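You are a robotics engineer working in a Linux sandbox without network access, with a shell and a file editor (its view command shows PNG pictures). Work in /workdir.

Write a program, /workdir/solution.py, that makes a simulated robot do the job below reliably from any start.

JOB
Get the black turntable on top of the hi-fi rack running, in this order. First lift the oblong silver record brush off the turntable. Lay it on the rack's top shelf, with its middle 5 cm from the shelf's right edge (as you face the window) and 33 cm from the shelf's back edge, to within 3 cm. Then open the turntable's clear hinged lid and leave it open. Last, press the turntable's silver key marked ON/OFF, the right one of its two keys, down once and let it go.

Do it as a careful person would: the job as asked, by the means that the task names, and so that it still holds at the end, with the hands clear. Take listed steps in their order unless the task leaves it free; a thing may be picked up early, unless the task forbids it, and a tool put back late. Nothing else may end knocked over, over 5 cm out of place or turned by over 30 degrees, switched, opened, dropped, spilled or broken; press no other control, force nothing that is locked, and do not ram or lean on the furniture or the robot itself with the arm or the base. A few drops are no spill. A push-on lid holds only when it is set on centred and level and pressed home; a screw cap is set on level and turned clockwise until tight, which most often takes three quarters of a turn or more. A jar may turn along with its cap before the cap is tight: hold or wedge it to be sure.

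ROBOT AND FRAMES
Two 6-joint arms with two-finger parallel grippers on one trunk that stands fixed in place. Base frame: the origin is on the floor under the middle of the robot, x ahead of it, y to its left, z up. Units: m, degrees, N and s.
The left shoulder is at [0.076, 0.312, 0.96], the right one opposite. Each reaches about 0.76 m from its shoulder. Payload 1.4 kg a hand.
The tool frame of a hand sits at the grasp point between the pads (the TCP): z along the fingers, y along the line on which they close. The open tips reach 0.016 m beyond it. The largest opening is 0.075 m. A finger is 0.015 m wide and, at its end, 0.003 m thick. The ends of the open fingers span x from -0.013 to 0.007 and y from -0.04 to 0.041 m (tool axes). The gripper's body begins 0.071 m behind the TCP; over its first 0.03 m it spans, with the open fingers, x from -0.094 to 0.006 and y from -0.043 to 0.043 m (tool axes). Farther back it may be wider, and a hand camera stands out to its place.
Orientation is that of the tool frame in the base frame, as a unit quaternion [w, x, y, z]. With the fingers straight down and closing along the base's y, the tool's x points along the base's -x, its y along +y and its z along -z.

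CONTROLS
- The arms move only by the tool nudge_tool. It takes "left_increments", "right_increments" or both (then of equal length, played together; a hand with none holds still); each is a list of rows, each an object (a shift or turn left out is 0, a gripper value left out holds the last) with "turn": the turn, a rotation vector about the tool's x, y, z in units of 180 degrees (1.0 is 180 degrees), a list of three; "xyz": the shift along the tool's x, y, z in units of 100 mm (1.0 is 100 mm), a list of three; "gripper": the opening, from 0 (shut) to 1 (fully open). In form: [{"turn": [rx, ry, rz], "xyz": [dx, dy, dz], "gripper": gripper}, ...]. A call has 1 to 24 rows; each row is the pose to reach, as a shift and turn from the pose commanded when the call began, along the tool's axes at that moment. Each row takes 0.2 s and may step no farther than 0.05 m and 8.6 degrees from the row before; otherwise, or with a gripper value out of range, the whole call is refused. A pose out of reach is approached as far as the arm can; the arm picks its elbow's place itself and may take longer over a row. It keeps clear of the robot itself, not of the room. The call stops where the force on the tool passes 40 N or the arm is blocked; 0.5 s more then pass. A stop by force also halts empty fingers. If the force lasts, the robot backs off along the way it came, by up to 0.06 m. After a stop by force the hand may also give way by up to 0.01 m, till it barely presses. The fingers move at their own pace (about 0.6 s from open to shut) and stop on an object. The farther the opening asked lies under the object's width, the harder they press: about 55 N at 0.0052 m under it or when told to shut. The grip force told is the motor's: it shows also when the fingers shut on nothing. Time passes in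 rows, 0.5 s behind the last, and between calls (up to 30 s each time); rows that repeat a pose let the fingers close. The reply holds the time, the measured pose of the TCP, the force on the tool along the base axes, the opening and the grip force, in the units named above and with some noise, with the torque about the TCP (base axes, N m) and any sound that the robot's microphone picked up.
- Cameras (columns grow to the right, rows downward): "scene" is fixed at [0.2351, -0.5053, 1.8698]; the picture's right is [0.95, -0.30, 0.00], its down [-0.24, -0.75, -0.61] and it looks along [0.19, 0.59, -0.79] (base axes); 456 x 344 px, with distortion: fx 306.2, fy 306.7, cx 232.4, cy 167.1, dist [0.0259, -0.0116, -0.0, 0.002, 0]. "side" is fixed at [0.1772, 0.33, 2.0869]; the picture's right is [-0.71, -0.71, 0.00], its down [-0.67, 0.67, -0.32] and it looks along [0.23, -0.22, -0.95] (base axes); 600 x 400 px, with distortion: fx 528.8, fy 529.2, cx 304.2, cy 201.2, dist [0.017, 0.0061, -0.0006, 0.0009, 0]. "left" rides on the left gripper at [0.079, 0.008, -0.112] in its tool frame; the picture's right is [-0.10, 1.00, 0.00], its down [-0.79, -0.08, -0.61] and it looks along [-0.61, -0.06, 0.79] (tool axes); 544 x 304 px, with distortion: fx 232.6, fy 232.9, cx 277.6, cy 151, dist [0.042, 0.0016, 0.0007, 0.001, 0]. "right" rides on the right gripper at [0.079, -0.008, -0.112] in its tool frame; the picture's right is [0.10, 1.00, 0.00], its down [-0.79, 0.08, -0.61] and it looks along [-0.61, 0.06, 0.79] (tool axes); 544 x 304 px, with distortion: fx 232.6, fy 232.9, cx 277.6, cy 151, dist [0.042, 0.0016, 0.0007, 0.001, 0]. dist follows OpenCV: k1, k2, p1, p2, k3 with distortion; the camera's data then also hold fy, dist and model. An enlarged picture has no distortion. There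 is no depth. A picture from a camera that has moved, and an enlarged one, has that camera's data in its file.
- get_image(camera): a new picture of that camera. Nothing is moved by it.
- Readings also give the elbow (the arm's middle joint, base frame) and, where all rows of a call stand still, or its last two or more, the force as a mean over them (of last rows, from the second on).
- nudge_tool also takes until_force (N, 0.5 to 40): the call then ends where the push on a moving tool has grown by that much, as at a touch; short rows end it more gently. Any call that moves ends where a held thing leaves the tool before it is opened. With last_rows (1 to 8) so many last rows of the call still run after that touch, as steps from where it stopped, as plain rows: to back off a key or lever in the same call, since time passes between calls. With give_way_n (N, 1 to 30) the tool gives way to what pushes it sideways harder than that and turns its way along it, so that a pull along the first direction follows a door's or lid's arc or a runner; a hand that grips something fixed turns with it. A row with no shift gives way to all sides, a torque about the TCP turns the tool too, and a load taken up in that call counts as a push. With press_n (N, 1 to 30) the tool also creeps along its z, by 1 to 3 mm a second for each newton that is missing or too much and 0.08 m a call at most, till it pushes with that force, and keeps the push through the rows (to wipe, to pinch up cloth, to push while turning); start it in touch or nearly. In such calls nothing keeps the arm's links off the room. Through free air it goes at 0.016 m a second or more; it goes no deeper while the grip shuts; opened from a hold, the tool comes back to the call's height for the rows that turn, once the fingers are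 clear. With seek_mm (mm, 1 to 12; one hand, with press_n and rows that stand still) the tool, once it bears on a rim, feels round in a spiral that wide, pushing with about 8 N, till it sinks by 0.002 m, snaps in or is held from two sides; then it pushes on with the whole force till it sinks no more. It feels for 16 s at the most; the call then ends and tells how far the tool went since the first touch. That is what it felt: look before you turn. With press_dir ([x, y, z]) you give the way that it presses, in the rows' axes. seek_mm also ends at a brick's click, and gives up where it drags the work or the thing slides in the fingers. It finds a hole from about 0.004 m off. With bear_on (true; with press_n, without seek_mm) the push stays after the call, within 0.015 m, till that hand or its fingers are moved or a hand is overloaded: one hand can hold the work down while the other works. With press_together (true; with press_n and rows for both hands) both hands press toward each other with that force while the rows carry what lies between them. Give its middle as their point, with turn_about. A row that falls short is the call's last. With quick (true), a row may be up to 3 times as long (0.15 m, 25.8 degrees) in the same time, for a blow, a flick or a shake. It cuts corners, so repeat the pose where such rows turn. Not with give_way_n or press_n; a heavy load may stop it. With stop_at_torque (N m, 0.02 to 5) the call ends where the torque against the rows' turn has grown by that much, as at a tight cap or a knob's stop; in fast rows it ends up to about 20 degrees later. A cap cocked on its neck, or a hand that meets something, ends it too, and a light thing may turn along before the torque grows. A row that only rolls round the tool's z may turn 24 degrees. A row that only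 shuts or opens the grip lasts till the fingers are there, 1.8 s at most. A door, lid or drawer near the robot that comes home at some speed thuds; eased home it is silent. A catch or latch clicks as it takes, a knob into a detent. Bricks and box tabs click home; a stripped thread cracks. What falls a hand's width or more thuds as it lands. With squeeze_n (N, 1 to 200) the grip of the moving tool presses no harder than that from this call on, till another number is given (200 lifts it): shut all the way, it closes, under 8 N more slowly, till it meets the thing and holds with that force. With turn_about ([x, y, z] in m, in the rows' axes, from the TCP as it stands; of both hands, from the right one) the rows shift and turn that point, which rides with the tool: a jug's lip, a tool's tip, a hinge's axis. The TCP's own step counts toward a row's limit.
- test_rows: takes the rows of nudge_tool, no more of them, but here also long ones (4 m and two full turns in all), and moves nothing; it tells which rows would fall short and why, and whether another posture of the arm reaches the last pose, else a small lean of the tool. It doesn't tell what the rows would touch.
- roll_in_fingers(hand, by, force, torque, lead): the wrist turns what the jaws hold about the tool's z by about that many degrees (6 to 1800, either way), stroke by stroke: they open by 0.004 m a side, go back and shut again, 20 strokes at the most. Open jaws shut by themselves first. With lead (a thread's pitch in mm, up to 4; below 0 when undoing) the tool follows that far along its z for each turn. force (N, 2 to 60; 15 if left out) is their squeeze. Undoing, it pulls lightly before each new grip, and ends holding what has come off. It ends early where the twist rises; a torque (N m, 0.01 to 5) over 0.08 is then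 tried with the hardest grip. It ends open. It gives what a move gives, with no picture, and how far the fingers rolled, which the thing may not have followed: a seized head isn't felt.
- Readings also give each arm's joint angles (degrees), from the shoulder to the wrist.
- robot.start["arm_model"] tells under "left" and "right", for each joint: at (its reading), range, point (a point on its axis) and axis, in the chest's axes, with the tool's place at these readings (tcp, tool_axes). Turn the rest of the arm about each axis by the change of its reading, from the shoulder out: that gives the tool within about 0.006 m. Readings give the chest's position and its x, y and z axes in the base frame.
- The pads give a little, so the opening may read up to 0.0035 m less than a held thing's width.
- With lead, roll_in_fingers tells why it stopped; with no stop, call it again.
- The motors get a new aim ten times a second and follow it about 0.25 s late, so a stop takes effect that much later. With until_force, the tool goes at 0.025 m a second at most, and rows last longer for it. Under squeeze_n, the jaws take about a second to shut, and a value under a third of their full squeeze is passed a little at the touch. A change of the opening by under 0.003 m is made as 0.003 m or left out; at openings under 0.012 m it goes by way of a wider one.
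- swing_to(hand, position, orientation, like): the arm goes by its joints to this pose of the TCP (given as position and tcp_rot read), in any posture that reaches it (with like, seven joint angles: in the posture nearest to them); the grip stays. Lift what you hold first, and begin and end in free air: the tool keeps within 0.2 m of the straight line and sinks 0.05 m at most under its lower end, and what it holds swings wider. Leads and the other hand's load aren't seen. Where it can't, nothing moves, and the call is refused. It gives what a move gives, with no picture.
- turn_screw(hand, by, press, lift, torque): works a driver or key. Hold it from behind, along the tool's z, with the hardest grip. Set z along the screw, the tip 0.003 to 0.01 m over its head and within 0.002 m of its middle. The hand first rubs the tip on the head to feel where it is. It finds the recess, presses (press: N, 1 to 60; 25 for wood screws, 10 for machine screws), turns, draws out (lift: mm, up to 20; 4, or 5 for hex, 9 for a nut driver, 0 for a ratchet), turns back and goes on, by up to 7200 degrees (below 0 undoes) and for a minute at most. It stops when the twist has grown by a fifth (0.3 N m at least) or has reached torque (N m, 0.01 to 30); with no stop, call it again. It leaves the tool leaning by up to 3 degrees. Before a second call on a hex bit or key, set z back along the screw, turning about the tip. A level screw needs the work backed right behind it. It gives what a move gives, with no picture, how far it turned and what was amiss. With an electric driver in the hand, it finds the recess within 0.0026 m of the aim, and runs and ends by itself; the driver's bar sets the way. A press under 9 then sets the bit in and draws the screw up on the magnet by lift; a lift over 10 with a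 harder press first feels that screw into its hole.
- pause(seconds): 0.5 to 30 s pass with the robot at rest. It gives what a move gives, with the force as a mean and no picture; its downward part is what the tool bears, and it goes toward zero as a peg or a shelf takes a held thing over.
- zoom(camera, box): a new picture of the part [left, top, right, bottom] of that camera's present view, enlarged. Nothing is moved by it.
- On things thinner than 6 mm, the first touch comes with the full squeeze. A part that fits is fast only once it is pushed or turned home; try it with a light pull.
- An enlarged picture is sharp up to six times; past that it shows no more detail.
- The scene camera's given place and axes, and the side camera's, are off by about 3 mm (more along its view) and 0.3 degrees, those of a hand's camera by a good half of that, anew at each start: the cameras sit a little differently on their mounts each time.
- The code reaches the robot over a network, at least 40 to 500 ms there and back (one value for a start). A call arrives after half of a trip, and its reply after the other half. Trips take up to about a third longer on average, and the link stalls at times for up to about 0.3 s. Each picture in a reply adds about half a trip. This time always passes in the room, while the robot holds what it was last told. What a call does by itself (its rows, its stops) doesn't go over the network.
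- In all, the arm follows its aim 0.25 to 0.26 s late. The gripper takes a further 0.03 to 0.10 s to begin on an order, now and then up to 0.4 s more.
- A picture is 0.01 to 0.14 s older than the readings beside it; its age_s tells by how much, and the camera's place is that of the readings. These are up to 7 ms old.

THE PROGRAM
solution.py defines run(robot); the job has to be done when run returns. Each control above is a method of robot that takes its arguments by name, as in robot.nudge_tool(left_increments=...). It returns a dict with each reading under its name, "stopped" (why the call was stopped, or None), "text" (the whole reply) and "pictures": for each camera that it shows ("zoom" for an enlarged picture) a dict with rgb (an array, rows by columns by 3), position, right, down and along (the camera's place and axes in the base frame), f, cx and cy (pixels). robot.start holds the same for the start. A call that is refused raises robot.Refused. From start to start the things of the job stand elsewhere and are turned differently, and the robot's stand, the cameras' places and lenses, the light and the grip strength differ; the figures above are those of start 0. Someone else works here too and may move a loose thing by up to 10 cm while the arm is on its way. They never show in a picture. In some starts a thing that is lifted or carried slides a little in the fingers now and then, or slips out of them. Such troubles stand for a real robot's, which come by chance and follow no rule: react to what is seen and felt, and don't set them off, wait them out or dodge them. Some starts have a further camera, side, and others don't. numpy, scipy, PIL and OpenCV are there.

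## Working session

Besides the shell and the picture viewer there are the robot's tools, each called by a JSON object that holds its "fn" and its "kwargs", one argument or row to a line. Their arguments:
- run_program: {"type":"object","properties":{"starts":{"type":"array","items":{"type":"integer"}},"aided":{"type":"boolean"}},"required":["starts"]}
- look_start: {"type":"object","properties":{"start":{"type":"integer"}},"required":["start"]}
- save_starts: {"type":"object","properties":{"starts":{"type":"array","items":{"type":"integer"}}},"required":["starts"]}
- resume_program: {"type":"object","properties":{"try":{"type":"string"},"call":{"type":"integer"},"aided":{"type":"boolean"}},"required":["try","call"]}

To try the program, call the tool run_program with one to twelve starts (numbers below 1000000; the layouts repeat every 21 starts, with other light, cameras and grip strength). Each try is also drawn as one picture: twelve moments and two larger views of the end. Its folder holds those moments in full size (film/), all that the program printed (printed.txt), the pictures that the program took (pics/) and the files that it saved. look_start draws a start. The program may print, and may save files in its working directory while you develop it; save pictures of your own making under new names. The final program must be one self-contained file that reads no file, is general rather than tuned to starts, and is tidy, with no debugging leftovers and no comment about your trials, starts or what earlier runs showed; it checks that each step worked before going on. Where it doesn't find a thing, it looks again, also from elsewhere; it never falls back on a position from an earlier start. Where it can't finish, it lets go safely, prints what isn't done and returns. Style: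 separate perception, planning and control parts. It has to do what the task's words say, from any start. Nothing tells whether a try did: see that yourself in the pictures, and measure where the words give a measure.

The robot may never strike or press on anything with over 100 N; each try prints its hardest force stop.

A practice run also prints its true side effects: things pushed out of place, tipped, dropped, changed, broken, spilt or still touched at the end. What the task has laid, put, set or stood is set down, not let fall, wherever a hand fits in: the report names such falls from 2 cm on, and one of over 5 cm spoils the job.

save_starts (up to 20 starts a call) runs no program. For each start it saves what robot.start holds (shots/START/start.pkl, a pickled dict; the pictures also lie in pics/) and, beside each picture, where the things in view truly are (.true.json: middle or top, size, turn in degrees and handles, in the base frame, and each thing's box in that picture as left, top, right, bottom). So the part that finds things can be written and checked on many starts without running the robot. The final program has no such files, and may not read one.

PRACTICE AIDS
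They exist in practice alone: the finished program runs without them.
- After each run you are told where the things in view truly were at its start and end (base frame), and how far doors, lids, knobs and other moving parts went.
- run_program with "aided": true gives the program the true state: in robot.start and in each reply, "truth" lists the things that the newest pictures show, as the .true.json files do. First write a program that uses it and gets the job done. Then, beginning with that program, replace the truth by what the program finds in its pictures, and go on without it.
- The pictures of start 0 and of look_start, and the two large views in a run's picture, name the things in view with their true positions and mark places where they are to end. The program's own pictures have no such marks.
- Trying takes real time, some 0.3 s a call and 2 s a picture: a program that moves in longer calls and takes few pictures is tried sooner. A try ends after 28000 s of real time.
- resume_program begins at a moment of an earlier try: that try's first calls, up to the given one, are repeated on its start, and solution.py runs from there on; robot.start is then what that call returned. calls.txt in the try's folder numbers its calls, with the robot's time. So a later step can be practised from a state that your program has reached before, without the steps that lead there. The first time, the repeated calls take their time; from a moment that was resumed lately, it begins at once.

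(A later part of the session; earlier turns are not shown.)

```bash
cd /workdir && cat src/1_model.py
```

```text
"""Lay the record brush aside, open the turntable's lid and switch the turntable on.

The parts below are: the shapes of the things and of the robot, perception, planning and control.
Places are given in the deck frame, which perception finds anew at each start: its origin lies on
the floor under the spindle, x points to the lid's hinge (the window), y to the left and z up.
Units are metres, degrees and newtons.
"""
import copy
from collections import namedtuple
from itertools import product

import cv2
import numpy as np
from scipy.ndimage import map_coordinates, uniform_filter1d
from scipy.spatial.transform import Rotation

# --------------------------------------------------------------------------------------------------
# Shapes of the things
# --------------------------------------------------------------------------------------------------

SHELF_TOP = 0.886
SHELF_X, SHELF_Y = (-0.305, 0.219), (-0.393, 0.293)
PLINTH_TOP = 0.966
PLINTH_X, PLINTH_Y = (-0.212, 0.186), (-0.290, 0.190)
LID_TOP, LID_RIM, LID_WALL = 1.044, 0.967, 0.003
LID_X, LID_Y = (-0.205, 0.180), (-0.283, 0.183)
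HINGE = np.array([0.182, 0.0, 0.982])
LID_STOP = 75.0
RECORD_TOP, RECORD_RADIUS, LABEL_RADIUS = 0.996, 0.151, 0.050
WEIGHT = np.array([-0.175, 0.132, 0.992])
PLATE_TOP = 0.978
PLATE_X, PLATE_Y = (-0.200, -0.150), (-0.240, -0.120)
START_KEY = np.array([-0.175, -0.215, 0.982])
SPEED_KEY = np.array([-0.175, -0.175, 0.982])
KEY_SIZE = (0.026, 0.030)
BRUSH_LENGTH, BRUSH_WIDTH, BRUSH_HEIGHT, BRISTLES = 0.110, 0.028, 0.036, 0.016

GOAL_FROM_BACK, GOAL_FROM_RIGHT, GOAL_TOLERANCE = 0.33, 0.05, 0.03

Place = namedtuple("Place", "x y z yaw")  # the middle of the brush's underside, and its direction


class Unfinished(Exception):
    """The job cannot be carried on."""


def turn(axis, degrees):
    """Rotation matrices about the axis 0, 1 or 2, for any array of angles."""
    angle = np.radians(np.asarray(degrees, float))
    i, j = (axis + 1) % 3, (axis + 2) % 3
    matrix = np.zeros(angle.shape + (3, 3))
    matrix[..., axis, axis] = 1
    matrix[..., i, i] = matrix[..., j, j] = np.cos(angle)
    matrix[..., j, i] = np.sin(angle)
    matrix[..., i, j] = -np.sin(angle)
    return matrix


def stack(*columns):
    return np.stack(np.broadcast_arrays(*columns), -1).astype(float)


def pose(rotation, position):
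    rotation, position = np.asarray(rotation), np.asarray(position)
    matrix = np.zeros(np.broadcast_shapes(rotation.shape[:-2], position.shape[:-1]) + (4, 4))
    matrix[..., :3, :3], matrix[..., :3, 3], matrix[..., 3, 3] = rotation, position, 1
    return matrix


def flat_pose(x, y, z, yaw):
    return pose(turn(2, yaw), stack(x, y, z))


def moved(poses, points):
    """The points (n by 3) as carried by each of the poses."""
    return np.asarray(points) @ np.swapaxes(poses[..., :3, :3], -1, -2) + poses[..., None, :3, 3]


def lid_pose(angle):
    """What opening the lid by this angle does to the points of the shut lid."""
    rotation = turn(1, angle)
    return pose(rotation, HINGE - rotation @ HINGE)


def grid(*values):
    return np.array(list(product(*values)), float)


def wrapped(degrees, period=360):
    return (degrees + period / 2) % period - period / 2


# --------------------------------------------------------------------------------------------------
# Shape of the robot
# --------------------------------------------------------------------------------------------------

SIDES = ("left", "right")
JOINTS = [0, 1, 3, 4, 5, 6]  # the readings that belong to real joints
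STIFFNESS = np.array([80.0, 80, 80, 10, 10, 10])  # N m per radian
WIDEST = 0.075
FINGERTIP = np.array([0.007, 0, 0.016])  # tool frame: the leading corner of the shut fingers
FINGER_BACK = np.array([-0.042, 0, -0.019])  # tool frame: a point on their sloping back


def hand_balls(opening):
    """Balls (x, y, z, radius) that fill the hand, in the tool frame."""
    balls = [(x, y, -0.086, 0.018) for x in (-0.079, -0.044, -0.009) for y in (-0.033, 0, 0.033)]
    balls += [(-0.044, 0, -0.125, 0.035), (-0.044, 0, -0.175, 0.035), (-0.112, 0, -0.166, 0.040),
              (0.086, 0, -0.122, 0.019), (0.040, 0, -0.120, 0.014)]
    finger = [(-0.002, 0.001, 0.008, 0.008), (-0.004, 0.003, -0.010, 0.010), (-0.006, 0.006, -0.032, 0.012),
              (-0.030, 0.005, -0.028, 0.010), (-0.008, 0.012, -0.055, 0.014), (-0.058, 0.012, -0.057, 0.014)]
    balls += [(x, side * (opening / 2 + y), z, r) for x, y, z, r in finger for side in (-1, 1)]
    return np.array(balls)


class Kinematics:
    """One arm in closed form: a turning base, three parallel joints, a wrist yaw and a roll."""

    def __init__(self, start, side):
        model = start["arm_model"][side]
        points = np.array(model["point"])[JOINTS] + start["chest position"]
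        axes = np.array(model["axis"])[JOINTS]
        tcp = np.array(model["tcp"]) + start["chest position"]
        to_upright = np.array([0, 0, 0, 0, 90, 0]) - np.array(model["at"])[JOINTS]
        for i in range(len(JOINTS)):
            rotation = Rotation.from_rotvec(axes[i] * np.radians(to_upright[i])).as_matrix()
            tcp = points[i] + rotation @ (tcp - points[i])
            points[i + 1:] = points[i] + (points[i + 1:] - points[i]) @ rotation.T
            axes[i + 1:] = axes[i + 1:] @ rotation.T
        forearm = points[3] - points[2]
        self.limits = np.array(model["range"])[JOINTS]
        self.sign = np.sign(axes[0, 2])
        self.mount = pose(np.eye(3), [points[0, 0], points[0, 1], points[1, 2]])
        self.shoulder = points[1, 0] - points[0, 0]
        self.links = np.array([points[2, 2] - points[1, 2], np.linalg.norm(forearm), points[4, 2] - points[3, 2]])
        self.bend = np.degrees(np.arctan2(forearm[0], forearm[2]))
        self.tool = tcp - [points[3, 0], points[3, 1], points[4, 2]]

    def seen_from(self, frame):
        other = copy.copy(self)
        other.mount = np.linalg.inv(frame) @ self.mount
        return other

    def skeleton(self, joints):
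        """The places of shoulder, elbow and the two wrist joints, and the pose of the tool."""
        q = np.asarray(joints, float)
        lean = np.cumsum(q[..., 1:4], -1)
        slope = np.radians(lean + [0, self.bend, 0])
        steps = self.links[:, None] * stack(np.sin(slope), 0, np.cos(slope))
        chain = np.cumsum(np.concatenate([0 * steps[..., :1, :], steps], -2), -2) + [self.shoulder, 0, 0]
        plane = self.mount @ flat_pose(0, 0, 0, self.sign * q[..., 0])
        wrist = turn(1, lean[..., 2]) @ turn(0, self.sign * (q[..., 4] - 90)) @ turn(2, self.sign * q[..., 5])
        return moved(plane, chain), plane @ pose(wrist, chain[..., 3, :] + wrist @ self.tool)

    def forward(self, joints):
        return self.skeleton(joints)[1]

    def inverse(self, poses):
        """The joint angles for tool poses, and how many degrees they keep from limits and full stretch."""
        local = np.linalg.inv(self.mount) @ poses
        wrist = local[..., :3, 3] - local[..., :3, :3] @ self.tool
        heading = np.degrees(np.arctan2(wrist[..., 1], wrist[..., 0]))
        r = turn(2, -heading) @ local[..., :3, :3]
        lean = (np.arctan2(r[..., 0, 2], r[..., 2, 2]) + np.pi / 2) % (2 * np.pi) - np.pi / 2
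        yaw, roll = np.arcsin(np.clip(-r[..., 1, 2], -1, 1)), np.arctan2(r[..., 1, 0], r[..., 1, 1])
        upper, fore, last = self.links
        out = np.hypot(wrist[..., 0], wrist[..., 1]) - last * np.sin(lean) - self.shoulder
        up = wrist[..., 2] - last * np.cos(lean)
        elbow = np.arccos(np.clip((out ** 2 + up ** 2 - upper ** 2 - fore ** 2) / (2 * upper * fore), -1, 1))
        q2 = np.degrees(np.arctan2(out, up) - np.arctan2(fore * np.sin(elbow), upper + fore * np.cos(elbow)))
        q3 = np.degrees(elbow) - self.bend
        joints = stack(self.sign * heading, q2, q3, np.degrees(lean) - q2 - q3,
                       90 + self.sign * np.degrees(yaw), self.sign * np.degrees(roll))
        margin = np.minimum(joints - self.limits[:, 0], self.limits[:, 1] - joints).min(-1)
        return joints, np.minimum(margin, (upper + fore - np.hypot(out, up)) * 1000)

    def jacobian(self, joints, point):
        """How a point of the tool moves per radian of each joint (3 by 6)."""
        places = moved(self.forward(joints + np.vstack([np.zeros(6), 0.01 * np.eye(6)])), [point])[:, 0]
        return (places[1:] - places[0]).T / np.radians(0.01)

    def balls(self, joints, opening):
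        """Centres and radii of balls that fill the arm and the hand."""
        chain, tool = self.skeleton(joints)
        share = np.linspace(0, 1, 8)[1:, None]
        links = [chain[..., i, None, :] * (1 - share) + chain[..., i + 1, None, :] * share for i in (0, 1)]
        hand = hand_balls(opening)
        centres = np.concatenate(links + [moved(tool, hand[:, :3])], -2)
        return centres, np.r_[np.full(2 * len(share), 0.042), hand[:, 3]]
```

```bash
cd /workdir && cat src/2_perception.py
```

```text
# --------------------------------------------------------------------------------------------------
# Perception
# --------------------------------------------------------------------------------------------------

LIGHT, BLUE, YELLOW, WARM = range(4)  # the channels of a view


class View:
    """A picture and its camera, placed in a frame. Pixels that show the robot count as unknown."""

    def __init__(self, picture, frame, robot_balls=((), ())):
        self.picture = picture
        self.axes = np.array([picture[name] for name in ("right", "down", "along")]) @ frame[:3, :3]
        self.eye = moved(np.linalg.inv(frame), [picture["position"]])[0]
        self.height, self.width = picture["rgb"].shape[:2]
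        red, green, blue = np.log(cv2.GaussianBlur(picture["rgb"].astype(np.float32), (0, 0), 0.8) + 8).transpose(2, 0, 1)
        self.channels = np.array([(red + green + blue) / 3, blue, green - blue, red - blue])
        hidden = np.zeros((self.height, self.width), np.uint8)
        for centre, radius in zip(*robot_balls):
            depth = self.depth(centre)
            if depth > 0.05 and np.abs(self.pixels(centre)).max() < 1e4:
                cv2.circle(hidden, tuple(int(round(c)) for c in self.pixels(centre)),
                           int(picture["f"] * (radius + 0.008) / depth), 1, -1)
        self.channels[:, hidden > 0] = np.nan

    def depth(self, points):
        return (points - self.eye) @ self.axes[2]

    def pixels(self, points):
        local = (points - self.eye) @ self.axes.T
        x, y = (local[..., i] / np.maximum(local[..., 2], 1e-3) for i in (0, 1))
        if self.picture.get("dist") is not None:
            k1, k2, p1, p2, k3 = self.picture["dist"]
            r2 = np.minimum(x * x + y * y, 2.5)
            gain = 1 + r2 * (k1 + r2 * (k2 + r2 * k3))
            x, y = (x * gain + 2 * p1 * x * y + p2 * (r2 + 2 * x * x),
                    y * gain + p1 * (r2 + 2 * y * y) + 2 * p2 * x * y)
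        focal = self.picture["f"]
        return stack(self.picture["cx"] + focal * x, self.picture["cy"] + self.picture.get("fy", focal) * y)

    def sample(self, channel, points):
        """The channel's values where the points show; NaN where they don't."""
        pixels = self.pixels(points)
        return map_coordinates(self.channels[channel], [pixels[..., 1], pixels[..., 0]], order=1, cval=np.nan)

    def step(self, channel, poses, outline, gap):
        """By how much the channel is greater just inside an outline than just outside."""
        points, outward = outline
        return (self.sample(channel, moved(poses, points - gap * outward))
                - self.sample(channel, moved(poses, points + gap * outward)))

    def ridge(self, poses, outline, gap):
        """By how much a thin line is lighter than its two sides."""
        points, outward = outline
        inner, middle, outer = (self.sample(LIGHT, moved(poses, points + k * gap * outward)) for k in (-1, 0, 1))
        return middle - (inner + outer) / 2

    def zoom_box(self, points):
        """The box round the points, in the picture's proportions and inside it."""
        pixels = self.pixels(np.asarray(points))
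        size = np.array([self.width, self.height])
        low, high = np.clip(pixels.min(0), 0, size), np.clip(pixels.max(0), 0, size)
        extent = size * np.clip(((high - low) / size).max(), 1 / 6, 1)
        corner = np.clip((low + high - extent) / 2, 0, size - extent)
        return [int(value) for value in np.r_[corner, corner + extent]]


def vote(differences, scale, weights=None):
    """The mean of differences that are each limited to -1..1; unknown ones abstain."""
    return np.average(np.nan_to_num(differences / (np.abs(differences) + scale)), -1, weights)


def circle(centre, radius, count):
    outward = turn(2, np.arange(count) * 360 / count)[:, :, 0]
    return centre + radius * outward, outward


def rectangle(xs, ys, z, spacing):
    """Points along a level rectangle's sides, and the outward direction at each."""
    def along(low, high):
        count = max(3, int((high - low) / spacing))
        return low + (high - low) * (np.arange(count) + 0.5) / count

    sides = [(stack(x, along(*ys), z), [sign, 0, 0]) for x, sign in zip(xs, (-1, 1))]
    sides += [(stack(along(*xs), y, z), [0, sign, 0]) for y, sign in zip(ys, (-1, 1))]
    return (np.vstack([points for points, _ in sides]),
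            np.vstack([np.tile(outward, (len(points), 1)) for points, outward in sides]).astype(float))


def climb(score, start, steps, rounds=4):
    """Pattern search for the parameters with the best score; the steps are halved each round."""
    best, steps = np.array(start, float), np.array(steps, float)
    moves = grid(*[(0, -1, 1)] * len(best))
    for _ in range(rounds):
        for _ in range(8):
            scores = score(best + moves * steps)
            if scores.argmax() == 0:
                break
            best = best + moves[scores.argmax()] * steps
        steps = steps / 2
    return best, scores.max()


def leaders(score, candidates, count, apart):
    """The best candidates whose first two parameters lie well apart."""
    scores = np.concatenate([score(candidates[i:i + 4000]) for i in range(0, len(candidates), 4000)])
    chosen = []
    while len(chosen) < count and np.isfinite(scores).any():
        chosen.append(candidates[scores.argmax()])
        scores[np.linalg.norm(candidates[:, :2] - chosen[-1][:2], axis=1) < apart] = -np.inf
    return chosen


def deck_score(view, params, gap):
    """How well the label, the key plate, the brass weight and the lid's edges fit at (x, y, yaw)."""
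    poses = flat_pose(params[:, 0], params[:, 1], 0, params[:, 2])
    label = view.step(YELLOW, poses, circle([0, 0, RECORD_TOP], LABEL_RADIUS, 32), gap)
    plate = view.step(LIGHT, poses, rectangle(PLATE_X, PLATE_Y, PLATE_TOP, 0.01), gap)
    weight = view.step(YELLOW, poses, circle(WEIGHT, 0.024, 12), 0.013)
    lid = view.ridge(poses, rectangle(LID_X, LID_Y, LID_TOP, 0.015), 1.5 * gap)
    return vote(label, 0.3) + vote(plate, 0.25) + 0.5 * vote(weight, 0.3) + vote(lid, 0.08)


def find_deck(view):
    """Search a view in the base frame for the turntable: its (x, y, yaw) and the score."""
    def label_score(places):
        poses = flat_pose(places[:, 0], places[:, 1], 0, 0)
        inner = moved(poses, circle([0, 0, RECORD_TOP], 0.7 * LABEL_RADIUS, 12)[0])
        outer = moved(poses, circle([0, 0, RECORD_TOP], 1.5 * LABEL_RADIUS, 12)[0])
        return sum(vote(view.sample(c, inner) - view.sample(c, outer), 0.3) for c in (YELLOW, LIGHT))

    found = []
    for place in leaders(label_score, grid(np.arange(0.1, 1.1, 0.01), np.arange(-0.9, 0.9, 0.01)), 3, 0.1):
        around = grid((-0.006, 0, 0.006), (-0.006, 0, 0.006), np.arange(-120, 120, 1.5)) + np.r_[place, 0]
        rough = around[deck_score(view, around, 0.006).argmax()]
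        found.append(refine_deck(view, rough))
    return max(found, key=lambda result: result[1])


def refine_deck(view, rough):
    return climb(lambda params: deck_score(view, params, 0.003), rough, (0.003, 0.003, 1.0))


def behind_turntable(view, points):
    """Whether the turntable hides these points of the shelf."""
    x, y, _ = np.moveaxis(points + (view.eye - points) * (PLINTH_TOP - SHELF_TOP) / (view.eye[2] - SHELF_TOP), -1, 0)
    return (x > PLINTH_X[0]) & (x < PLINTH_X[1] + 0.005) & (y > PLINTH_Y[0] - 0.005) & (y < PLINTH_Y[1] + 0.005)


def shelf_outline():
    """The shelf's two sides, its back and its four rounded corners."""
    radius = 0.045
    points, outward = rectangle(SHELF_X, SHELF_Y, SHELF_TOP, 0.015)
    low, high = np.array([SHELF_X, SHELF_Y]).T + [[radius], [-radius]]
    straight = ((points[:, :2] > low) & (points[:, :2] < high)).any(1) & (outward[:, 0] >= 0)
    rays = circle(np.zeros(3), 1, 44)[1]
    centres = np.c_[np.where(rays[:, :2] > 0, high, low), np.full(len(rays), SHELF_TOP)]
    return np.vstack([points[straight], centres + radius * rays]), np.vstack([outward[straight], rays])


def find_shelf(views):
    """The x of the shelf's back edge, the y of its right edge and the score: it is grey, the room warm."""
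    points, outward = outline = shelf_outline()

    def score(shifts):
        poses, total = flat_pose(shifts[:, 0], shifts[:, 1], 0, 0), 0
        for view in views:
            against_lower_shelves = (outward * (view.eye - points)).sum(-1) > 0.1
            weight = np.where(against_lower_shelves, 0.3, 1) * ~behind_turntable(view, points)
            total = total + (vote(-view.step(WARM, poses, outline, 0.004), 0.15, weight)
                             + vote(np.abs(view.step(LIGHT, poses, outline, 0.004)), 0.3, weight))
        return total / len(views) - 2 * np.linalg.norm(shifts, axis=1)

    shifts = grid(np.arange(-0.04, 0.041, 0.004), np.arange(-0.04, 0.041, 0.004))
    shift, quality = climb(score, shifts[score(shifts).argmax()], (0.002, 0.002), 2)
    return SHELF_X[1] + shift[0], SHELF_Y[0] + shift[1], quality


def brush_score(view, params, support, gap):
    """How well the outline of the brush's silver body fits at (x, y, yaw), and the share of it in view."""
    poses = flat_pose(params[:, 0], params[:, 1], support, params[:, 2])
    half = np.array([-0.5, 0.5])
    points, outward = rectangle(half * BRUSH_LENGTH, half * BRUSH_WIDTH, BRUSH_HEIGHT, 0.008)
    rim, outward = moved(poses, points), outward @ np.swapaxes(poses[:, :3, :3], 1, 2)
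    facing = (outward * (view.eye - rim)).sum(-1) > 0
    foot = rim - facing[..., None] * [0, 0, BRUSH_HEIGHT - BRISTLES]
    top, beside, flank, beyond = (view.sample(BLUE, line + k * gap * outward) for line in (rim, foot) for k in (-1, 1))
    back = view.sample(BLUE, moved(poses, stack(np.linspace(-0.42, 0.42, 8) * BRUSH_LENGTH, 0, BRUSH_HEIGHT)))
    lit = np.sort(np.nan_to_num(back, nan=9.0), -1)[:, 1:2] + 0.2
    top, flank = np.minimum(top, lit), np.minimum(flank, lit)
    fit = (vote(top - beside, 0.2) + vote(flank - beyond, 0.2) + vote(top - beyond, 0.6)) / 3
    return fit, np.isfinite(top - beyond).mean(-1)


def mimics_plate(view, params, support):
    """Whether a brush at (x, y, yaw) would cover the key plate in this view, lying the same way."""
    plate = np.array([np.mean(PLATE_X), np.mean(PLATE_Y), PLATE_TOP])
    behind = plate + (view.eye - plate) * (support + BRUSH_HEIGHT - PLATE_TOP) / (view.eye[2] - PLATE_TOP)
    return (np.linalg.norm(params[:, :2] - behind[:2], axis=1) < 0.03) & (np.abs(wrapped(params[:, 2] - 90, 180)) < 25)


def find_brush(views, xs, ys, support):
    """The best place for the brush in an area of the lid or the shelf, and its score."""
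    def score(params, gap):
        total, seen = 0, 0
        for view in views:
            fit, share = brush_score(view, params, support, gap)
            total, seen = total + fit * np.where(mimics_plate(view, params, support), 0.3, 1), seen + share
        return total / np.maximum(seen, 0.8)

    candidates = grid(np.arange(*xs, 0.008), np.arange(*ys, 0.008), np.arange(-90, 90, 10))
    found = [climb(lambda params: score(params, 0.003), rough, (0.004, 0.004, 4))
             for rough in leaders(lambda params: score(params, 0.006), candidates, 4, 0.02)]
    (x, y, yaw), quality = max(found, key=lambda result: result[1])
    return Place(x, y, support, wrapped(yaw, 180)), quality


def lid_edges():
    """Points on the edges of the shut lid, and the direction of the edge at each."""
    points, outward = rectangle(LID_X, LID_Y, LID_TOP, 0.008)
    free = points[:, 0] < LID_X[1] - 0.06
    points, along = points[free], np.cross([0, 0, 1], outward[free])
    return np.vstack([points, points - [0, 0, LID_TOP - LID_RIM]]), np.vstack([along, along])


def find_lid(views, shut_views):
    """The lid's angle and how clearly it stands out, from what has changed since the lid was shut."""
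    angles = np.arange(8, LID_STOP + 4, 0.5)
    points, along = lid_edges()
    poses = lid_pose(angles)
    edge, along = moved(poses, points), along @ np.swapaxes(poses[:, :3, :3], 1, 2)
    scores, seen = 0, 0
    for view, shut in zip(views, shut_views):
        across = np.cross(along, edge - view.eye)
        across *= 0.003 / np.linalg.norm(across, axis=-1, keepdims=True)
        before, on, after = (view.sample(LIGHT, edge + k * across) - shut.sample(LIGHT, edge + k * across) for k in (-1, 0, 1))
        change = np.nan_to_num([after - before, 2 * on - after - before]).clip(-0.15, 0.15)
        steady = np.abs(uniform_filter1d(change, 7, axis=-1)).sum(0)
        scores, seen = scores + steady.sum(-1), seen + np.isfinite(before + on + after).sum(-1)
    scores = scores / np.maximum(seen, 0.25 * len(points))
    return angles[scores.argmax()], scores.max() / (np.median(scores) + 0.003)


def find_start_key(view):
    """Where a hand's camera sees the ON/OFF key, and the score of the plate with its two keys."""
    half = np.array([-0.5, 0.5])
    plate = rectangle(PLATE_X, PLATE_Y, PLATE_TOP, 0.005)
    keys = [rectangle(x + half * KEY_SIZE[0], y + half * KEY_SIZE[1], z, 0.004) for x, y, z in (START_KEY, SPEED_KEY)]
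    keys = tuple(np.vstack(part) for part in zip(*keys))

    def score(params, gap):
        rotation = turn(2, params[:, 3]) @ turn(1, params[:, 4]) @ turn(0, params[:, 5])
        poses = pose(rotation, START_KEY + params[:, :3] - rotation @ START_KEY)
        doubt = ((params[:, 2:] / [0.05, 60, 40, 40]) ** 2).sum(-1)
        return (vote(view.step(LIGHT, poses, plate, gap), 0.25)
                + vote(np.abs(view.step(LIGHT, poses, keys, 0.7 * gap)), 0.15) - doubt)

    shifts = np.arange(-0.03, 0.031, 0.003)
    candidates = grid(shifts, shifts, (-0.008, 0, 0.008), (-8, -4, 0, 4, 8), [0], [0])
    found = []
    for rough in leaders(lambda params: score(params, 0.003), candidates, 3, 0.006):
        closer, _ = climb(lambda params: score(params, 0.002), rough, (0.002, 0.002, 0.002, 2, 3, 3), 2)
        found.append(climb(lambda params: score(params, 0.001), closer, (0.001, 0.001, 0.001, 1, 2, 2), 2))
    params, quality = max(found, key=lambda result: result[1])
    return START_KEY + params[:3], quality


def label_turned(first, second):
    """Whether the print on the record's label has turned between two views; None if it can't be seen."""
    points = np.vstack([circle([0, 0, RECORD_TOP], radius, 180)[0] for radius in np.arange(0.012, 0.038, 0.002)])
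    before, after = first.sample(LIGHT, points), second.sample(LIGHT, points)
    shown = np.isfinite(before + after)
    if shown.mean() < 0.5 or min(before[shown].std(), after[shown].std()) < 0.04:
        return None
    return np.corrcoef(before[shown], after[shown])[0, 1] < 0.7
```

```bash
cd /workdir && cat src/3_planning.py
```

```text
# --------------------------------------------------------------------------------------------------
# Planning (in the deck frame; a route is a list of joint angles)
# --------------------------------------------------------------------------------------------------

HOVER = 0.04
RUB_HEIGHT = 1.0  # where the fingertips bear on the shut lid's front
RUB_ANGLE = 20.0

Grip = namedtuple("Grip", "pitch along height")  # the TCP from the brush's middle toward the wrist, and up
Transfer = namedtuple("Transfer", "side grip take put")
Stroke = namedtuple("Stroke", "side tool_point lid_point yaw pitch first last")


def box(xs, ys, zs, frame=np.eye(4)):
    low, high = np.array([xs, ys, zs]).T
    return np.linalg.inv(frame @ pose(np.eye(3), (low + high) / 2)), (high - low) / 2


def furniture():
    """Boxes round the rack, what stands on it (but for the lid) and the room left to the loudspeakers."""
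    return [box(SHELF_X, SHELF_Y, (0, SHELF_TOP)),
            box(PLINTH_X, PLINTH_Y, (SHELF_TOP, PLINTH_TOP)),
            box((-RECORD_RADIUS, RECORD_RADIUS), (-0.13, RECORD_RADIUS), (PLINTH_TOP, RECORD_TOP)),
            box((-0.14, 0.18), (-0.24, -0.18), (PLINTH_TOP, 1.035)),
            box((-0.20, -0.15), (0.11, SHELF_Y[1]), (SHELF_TOP, 1.006)),
            box((-0.30, 0.30), (-1.20, -0.70), (0, 1.0)),
            box((-0.30, 0.30), (0.55, 1.20), (0, 1.6))]


def lid_boxes(angle):
    """The lid's top, front and sides."""
    frame, height = lid_pose(angle), (LID_RIM, LID_TOP)
    return [box(LID_X, LID_Y, (LID_TOP - LID_WALL, LID_TOP), frame),
            box((LID_X[0], LID_X[0] + LID_WALL), LID_Y, height, frame),
            box(LID_X, (LID_Y[0], LID_Y[0] + LID_WALL), height, frame),
            box(LID_X, (LID_Y[1] - LID_WALL, LID_Y[1]), height, frame)]


def solid_lid(angle):
    return box(LID_X, LID_Y, (LID_RIM, LID_TOP), lid_pose(angle))


def brush_box(place):
    half = np.array([-0.5, 0.5])
    return box(half * BRUSH_LENGTH, half * BRUSH_WIDTH, (0, BRUSH_HEIGHT), flat_pose(*place))


def clearance(kinematics, joints, opening, boxes):
    """The least gap between the arm and the boxes; the fingers' ends may come closer than the rest."""
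    centres, radii = kinematics.balls(joints, opening)
    tcp = kinematics.forward(joints)[..., None, :3, 3]
    radii = radii - 0.015 * (np.linalg.norm(centres - tcp, axis=-1) < 0.06)
    gaps = []
    for into_box, half in boxes:
        beyond = np.abs(centres @ into_box[:3, :3].T + into_box[:3, 3]) - half
        gaps.append((np.linalg.norm(np.maximum(beyond, 0), axis=-1) + np.minimum(beyond.max(-1), 0) - radii).min(-1))
    return np.min(gaps, 0)


def hand_pose(place, yaw, pitch, tool_point=np.zeros(3)):
    """The tool pose that has a point of the tool at a place. Pitch 0 is fingers down, 90 fingers ahead."""
    rotation = turn(2, yaw) @ turn(1, 180 - np.asarray(pitch))
    return pose(rotation, place - rotation @ tool_point)


def reach(kinematics, place, yaw, pitch, most_extra=21):
    """Joints and margin for the TCP at a place, with the fingers raised as little as the wrist needs."""
    extra = np.arange(0, most_extra + 1, 3)
    yaw, pitch = np.asarray(yaw)[..., None], np.asarray(pitch)[..., None]
    joints, margin = kinematics.inverse(hand_pose(np.asarray(place)[..., None, :], yaw, pitch + extra))
    pick = (np.minimum(margin, 5) - 0.1 * extra).argmax(-1)[..., None]
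    return np.take_along_axis(joints, pick[..., None], -2)[..., 0, :], np.take_along_axis(margin, pick, -1)[..., 0]


def comfort(margin, gap):
    """1 for a pose with room to spare, 0 for one that is barely possible."""
    return np.minimum(np.minimum(margin / 5, gap / 0.025), 1)


def plan_route(kinematics, start, goal, opening, boxes):
    """A way through free air, if need be by way of places above and behind its two ends."""
    def detours(joints):
        tool = kinematics.forward(joints)
        ahead = np.cross(tool[:3, 1], [0, 0, 1])
        yaw, pitch = np.degrees([np.arctan2(ahead[1], ahead[0]), np.arccos(-tool[2, 2])])
        back, up = grid((0, 0.05, 0.10, 0.16), (0, 0.05, 0.12, 0.20)).T
        places = tool[:3, 3] - back[:, None] * ahead + up[:, None] * [0, 0, 1]
        options, margin = reach(kinematics, places, yaw, pitch, 60)
        return np.vstack([joints, options[1:][margin[1:] > 2]])

    def judge(first, second):
        way = first[..., None, :] + np.linspace(0, 1, 16)[:, None] * (second - first)[..., None, :]
        gaps = clearance(kinematics, way, opening, boxes)
        length = np.abs(second - first).max(-1)
        return length * (1 + 30 * (np.maximum(1 - gaps / 0.05, 0) ** 2).mean(-1)), gaps.min(-1)

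    leave, arrive = detours(start), detours(goal)
    (cost_a, gap_a), (cost_b, gap_b), (cost_c, gap_c) = (
        judge(start + 0 * leave, leave), judge(leave[:, None] + 0 * arrive, arrive), judge(arrive, goal))
    gap = np.minimum(np.minimum(gap_a[:, None], gap_b), gap_c)
    least = min(0.012, gap_a[0] - 0.003, gap_c[0] - 0.003)
    cost = np.where(gap >= least, cost_a[:, None] + cost_b + cost_c, np.inf)
    if not np.isfinite(cost.min()):
        raise Unfinished("there is no free way for the arm")
    i, j = np.unravel_index(cost.argmin(), cost.shape)
    return [leave[i], arrive[j], goal]


def plan_rest(kinematics, eyes, boxes, rank=0):
    """A folded posture, turned outward so as to keep clear of the work and of the cameras' sight of it."""
    options = grid(np.arange(0, -91, -15), [-20], [110], [60], [90], [0])
    centres, radii = kinematics.balls(options, WIDEST)
    work = grid((LID_X[0], 0), (SHELF_Y[0], -0.2, 0, LID_Y[1]), [LID_TOP])
    hidden = 0
    for eye in eyes:
        rays = (work - eye) / np.linalg.norm(work - eye, axis=1, keepdims=True)
        miss = np.linalg.norm(np.cross((centres - eye)[:, :, None], rays), axis=-1) - radii[:, None]
        hidden = hidden + (miss.min(1) < 0.02).sum(-1)
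    room = np.minimum(clearance(kinematics, options, WIDEST, boxes + [box(SHELF_X, SHELF_Y, (0, 2))]), 0.08)
    order = np.argsort(0.02 * hidden - room + 0.0004 * np.abs(options[:, 0]))
    return options[order[rank]]


def grip_point(place, grip):
    """The TCP for holding a brush at a place."""
    x, y, z, yaw = place
    return stack(x - grip.along * np.cos(np.radians(yaw)), y - grip.along * np.sin(np.radians(yaw)), z + grip.height)


def opening_at(place):
    """How far the fingers open round the brush: less in the narrow room beside the turntable."""
    return WIDEST if place.z > PLINTH_TOP else 0.052


def rate_places(kinematics, places, grip, height, boxes):
    """How well the hand can hold the brush at each place with each grip, and raise it to a height."""
    opening, place = opening_at(places[0]), Place(*np.array(places).T[:, :, None])
    point = grip_point(place, grip)
    stations = [kinematics.inverse(hand_pose(point, place.yaw, grip.pitch))]
    for share in (0.25, 0.5, 1) if height - places[0].z > 2 * HOVER else (1,):
        joints, margin = reach(kinematics, point + stack(0, 0, share * (height - place.z)), place.yaw, grip.pitch)
        stations.append((joints, margin + 2))
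    joints, margin = (np.array(part) for part in zip(*stations))
    gap, possible = np.zeros(margin.shape), margin.min(0) > 0
    gap[:, possible] = clearance(kinematics, joints[:, possible], opening, boxes)
    return comfort(margin, gap).min(0)


def carry_height(first, second):
    """The height of the brush's underside on its way between two places."""
    beside_turntable = all(place.z < PLINTH_TOP and place.y < PLINTH_Y[0] for place in (first, second))
    return (SHELF_TOP if beside_turntable else LID_TOP) + HOVER


def plan_transfer(arms, brush, goal):
    """The best way to take the brush to the goal, or to a halt on the lid from which it can get there."""
    boxes, height = furniture() + [solid_lid(0)], carry_height(brush, goal)
    firm = grid(range(15, 68, 4), (0.010, 0.020, 0.032), [0.024])
    shallow = grid(range(50, 71, 2), (0.032, 0.044, 0.052), (0.026, 0.032, 0.038))
    grips = np.vstack([firm, shallow])
    grip = Grip(*grips.T)
    effort = 0.004 * np.abs(grip.pitch - 35) + 5 * grip.along + 12 * (grip.height - 0.024)
    is_firm = np.arange(len(grips)) < len(firm)

    takes = [brush._replace(yaw=brush.yaw + flip + skew) for flip in (0, 180) for skew in range(-32, 33, 8)]
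    goals = [goal._replace(yaw=yaw) for yaw in range(0, 26, 5)]
    halts = [Place(x, y, LID_TOP, yaw) for x, y, yaw in grid((-0.13, -0.08), (-0.21, -0.15, -0.09), range(-15, 46, 15))]
    skew = np.abs(wrapped(np.array(takes)[:, 3:] - brush.yaw, 180))
    take = {side: rate_places(arm, takes, grip, height, boxes) - 0.012 * skew for side, arm in arms.items()}
    end = {side: np.where(is_firm, rate_places(arm, goals, grip, height, boxes), -np.inf)
           - 0.004 * np.abs(np.array(goals)[:, 3:] - 10) for side, arm in arms.items()}

    def best(puts, put):
        options = []
        for side in arms:
            first, second = take[side].max(0), put[side].max(0)
            least = np.minimum(first, second)
            for g in np.flatnonzero(least > 0.05):
                transfer = Transfer(side, Grip(*grips[g]), takes[take[side][:, g].argmax()], puts[put[side][:, g].argmax()])
                options.append((0.9 * least[g] + 0.05 * (first[g] + second[g]) - effort[g], transfer))
        return max(options, default=(-np.inf, None))

    rating, transfer = best(goals, end)
    if rating < 0.4 and brush.z > PLINTH_TOP:
        halt = {side: rate_places(arm, halts, grip, height, boxes) for side, arm in arms.items()}
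        onward = np.max([np.minimum(halt[side], end[side].max(0)).max(1) for side in arms], 0)[:, None]
        effortless = 0.002 * np.abs(wrapped(np.array(halts)[:, 3:] - brush.yaw, 180))
        relay_rating, relay = best(halts, {side: np.minimum(halt[side], onward) - effortless for side in arms})
        if relay_rating > rating + 0.2:
            transfer = relay
    if transfer is None:
        raise Unfinished("the brush lies out of reach")
    return transfer


def carry_route(kinematics, transfer):
    """From the grip up, across and down to just over the new place."""
    take, put = transfer.take, transfer.put
    put = put._replace(yaw=take.yaw + wrapped(put.yaw - take.yaw))
    height = carry_height(take, put)
    corners = np.array([take._replace(z=take.z + HOVER), take._replace(z=height), put._replace(z=height),
                        put._replace(z=put.z + HOVER)])
    places = [corners[:1]]
    for first, second in zip(corners, corners[1:]):
        count = int(np.ceil(max(np.linalg.norm((second - first)[:3]) / 0.03, abs(second[3] - first[3]) / 10)))
        places.append(np.linspace(first, second, count + 1)[1:])
    places = Place(*np.vstack(places).T)
    joints, margin = reach(kinematics, grip_point(places, transfer.grip), places.yaw, transfer.grip.pitch, 30)
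    if margin.min() < 0.5:
        raise Unfinished("the arm cannot carry the brush that way")
    return list(joints)


def stroke_joints(kinematics, stroke, angles, outward=0.0):
    """Joints and margins that keep the tool's point on the lid's point at these angles of the lid."""
    places = moved(lid_pose(angles), [stroke.lid_point - [outward, 0, 0]])[..., 0, :]
    return kinematics.inverse(hand_pose(places, stroke.yaw, stroke.pitch, stroke.tool_point))


def stroke_angle(kinematics, stroke, joints):
    """The lid's angle if the tool's point is on the lid's point, and how far the two lie apart radially."""
    now = moved(kinematics.forward(joints), [stroke.tool_point])[0] - HINGE
    shut = stroke.lid_point - HINGE
    angle = np.degrees(np.arctan2(now[2], -now[0]) - np.arctan2(shut[2], -shut[0]))
    return angle, np.hypot(now[0], now[2]) - np.hypot(shut[0], shut[2])


def straight(kinematics, start, goal):
    """A route along which the tool keeps the goal's orientation and moves in a line."""
    first, last = kinematics.forward(np.array([start, goal]))
    return list(kinematics.inverse(pose(last[:3, :3], np.linspace(first[:3, 3], last[:3, 3], 6)[1:]))[0])


def withdrawn(kinematics, joints, lid_angle):
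    """The nearest pose behind this one in which the hand is out from under the lid."""
    tool = kinematics.forward(joints)
    back = np.arange(0.02, 0.25, 0.01)[:, None] * np.cross([0, 0, 1], tool[:3, 1])
    options, margin = kinematics.inverse(pose(tool[:3, :3], tool[:3, 3] + back))
    rating = np.minimum(clearance(kinematics, options, 0, [solid_lid(lid_angle)]), 0.04)
    return options[np.where(margin > 0.5, rating, -1).argmax()]


def plan_rub(arms):
    """Level fingertips bear on the shut lid's front and take it up by friction."""
    options = [Stroke(side, FINGERTIP, np.array([LID_X[0], y, RUB_HEIGHT]), 0, 90, 0, RUB_ANGLE)
               for side in arms for y in np.arange(-0.20, 0.13, 0.02)]

    def rate(stroke):
        joints, margin = stroke_joints(arms[stroke.side], stroke, np.linspace(0, stroke.last + 4, 7), 0.025)
        gap = clearance(arms[stroke.side], joints, 0, furniture())
        return comfort(margin, gap).min() - 0.005 * np.abs(joints[:, 4] - 90).max() - abs(stroke.lid_point[1] - np.mean(LID_Y))

    return max(options, key=rate)


def plan_lift(arms, angle):
    """From a gap on: the fingers' backs raise the lid's rim, later their tips push its top from inside."""
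    hooks = [(FINGER_BACK, np.array([LID_X[0], y, LID_RIM]), 90, 62) for y in np.arange(-0.13, 0.06, 0.03)]
    pushes = [(FINGERTIP, np.array([HINGE[0] - far, y, LID_TOP - LID_WALL]), pitch, LID_STOP - 1)
              for far in (0.18, 0.21, 0.24) for y in (-0.14, -0.08, -0.02, 0.04) for pitch in (95, 115)]
    best_rating, best = -np.inf, None
    for side, yaw, (tool_point, lid_point, pitch, end) in product(arms, (-15, 0, 15, 30), hooks + pushes if angle > 50 else hooks):
        if end < angle + 3:
            continue
        stroke = Stroke(side, tool_point, lid_point, yaw, pitch, angle, end)
        angles = np.r_[angle - 5.0, np.arange(angle, end, 2), end]
        joints, margin = stroke_joints(arms[side], stroke, angles)
        gap = clearance(arms[side], joints, 0, furniture())
        for i in range(0, len(angles), 3):
            top, front, *sides = lid_boxes(max(angles[i], angle))
            walls = sides + [front if tool_point is FINGERTIP else top]
            gap[i] = min(gap[i], clearance(arms[side], joints[i], 0, walls))
        rating = np.minimum.accumulate(comfort(margin, gap))
        last = angles[rating > 0.3].max(initial=-np.inf)
        if last > angle + 3:
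            rating = last + 6 * rating[angles <= last].min() - 0.15 * abs(yaw) - 15 * abs(lid_point[1] - np.mean(LID_Y))
            if rating > best_rating:
                best_rating, best = rating, stroke._replace(last=last)
    return best


def plan_press(arms, boxes):
    """The arm, yaw and pitch with which the shut fingers come down on the ON/OFF key."""
    yaw, pitch = grid(range(-40, 71, 10), range(20, 56, 5)).T
    places = START_KEY + stack(0, 0, [[0.0], [0.06]])
    best = {}
    for side, arm in arms.items():
        joints, margin = arm.inverse(hand_pose(places, yaw, pitch, FINGERTIP))
        rating = comfort(margin - [[10], [0]], clearance(arm, joints, 0, boxes) + [[0.01], [0]]).min(0)
        rating = rating - 0.01 * pitch - 0.003 * np.abs(yaw)
        best[side] = rating.max(), yaw[rating.argmax()], pitch[rating.argmax()]
    side = max(best, key=best.get)
    return (side,) + best[side][1:]
```

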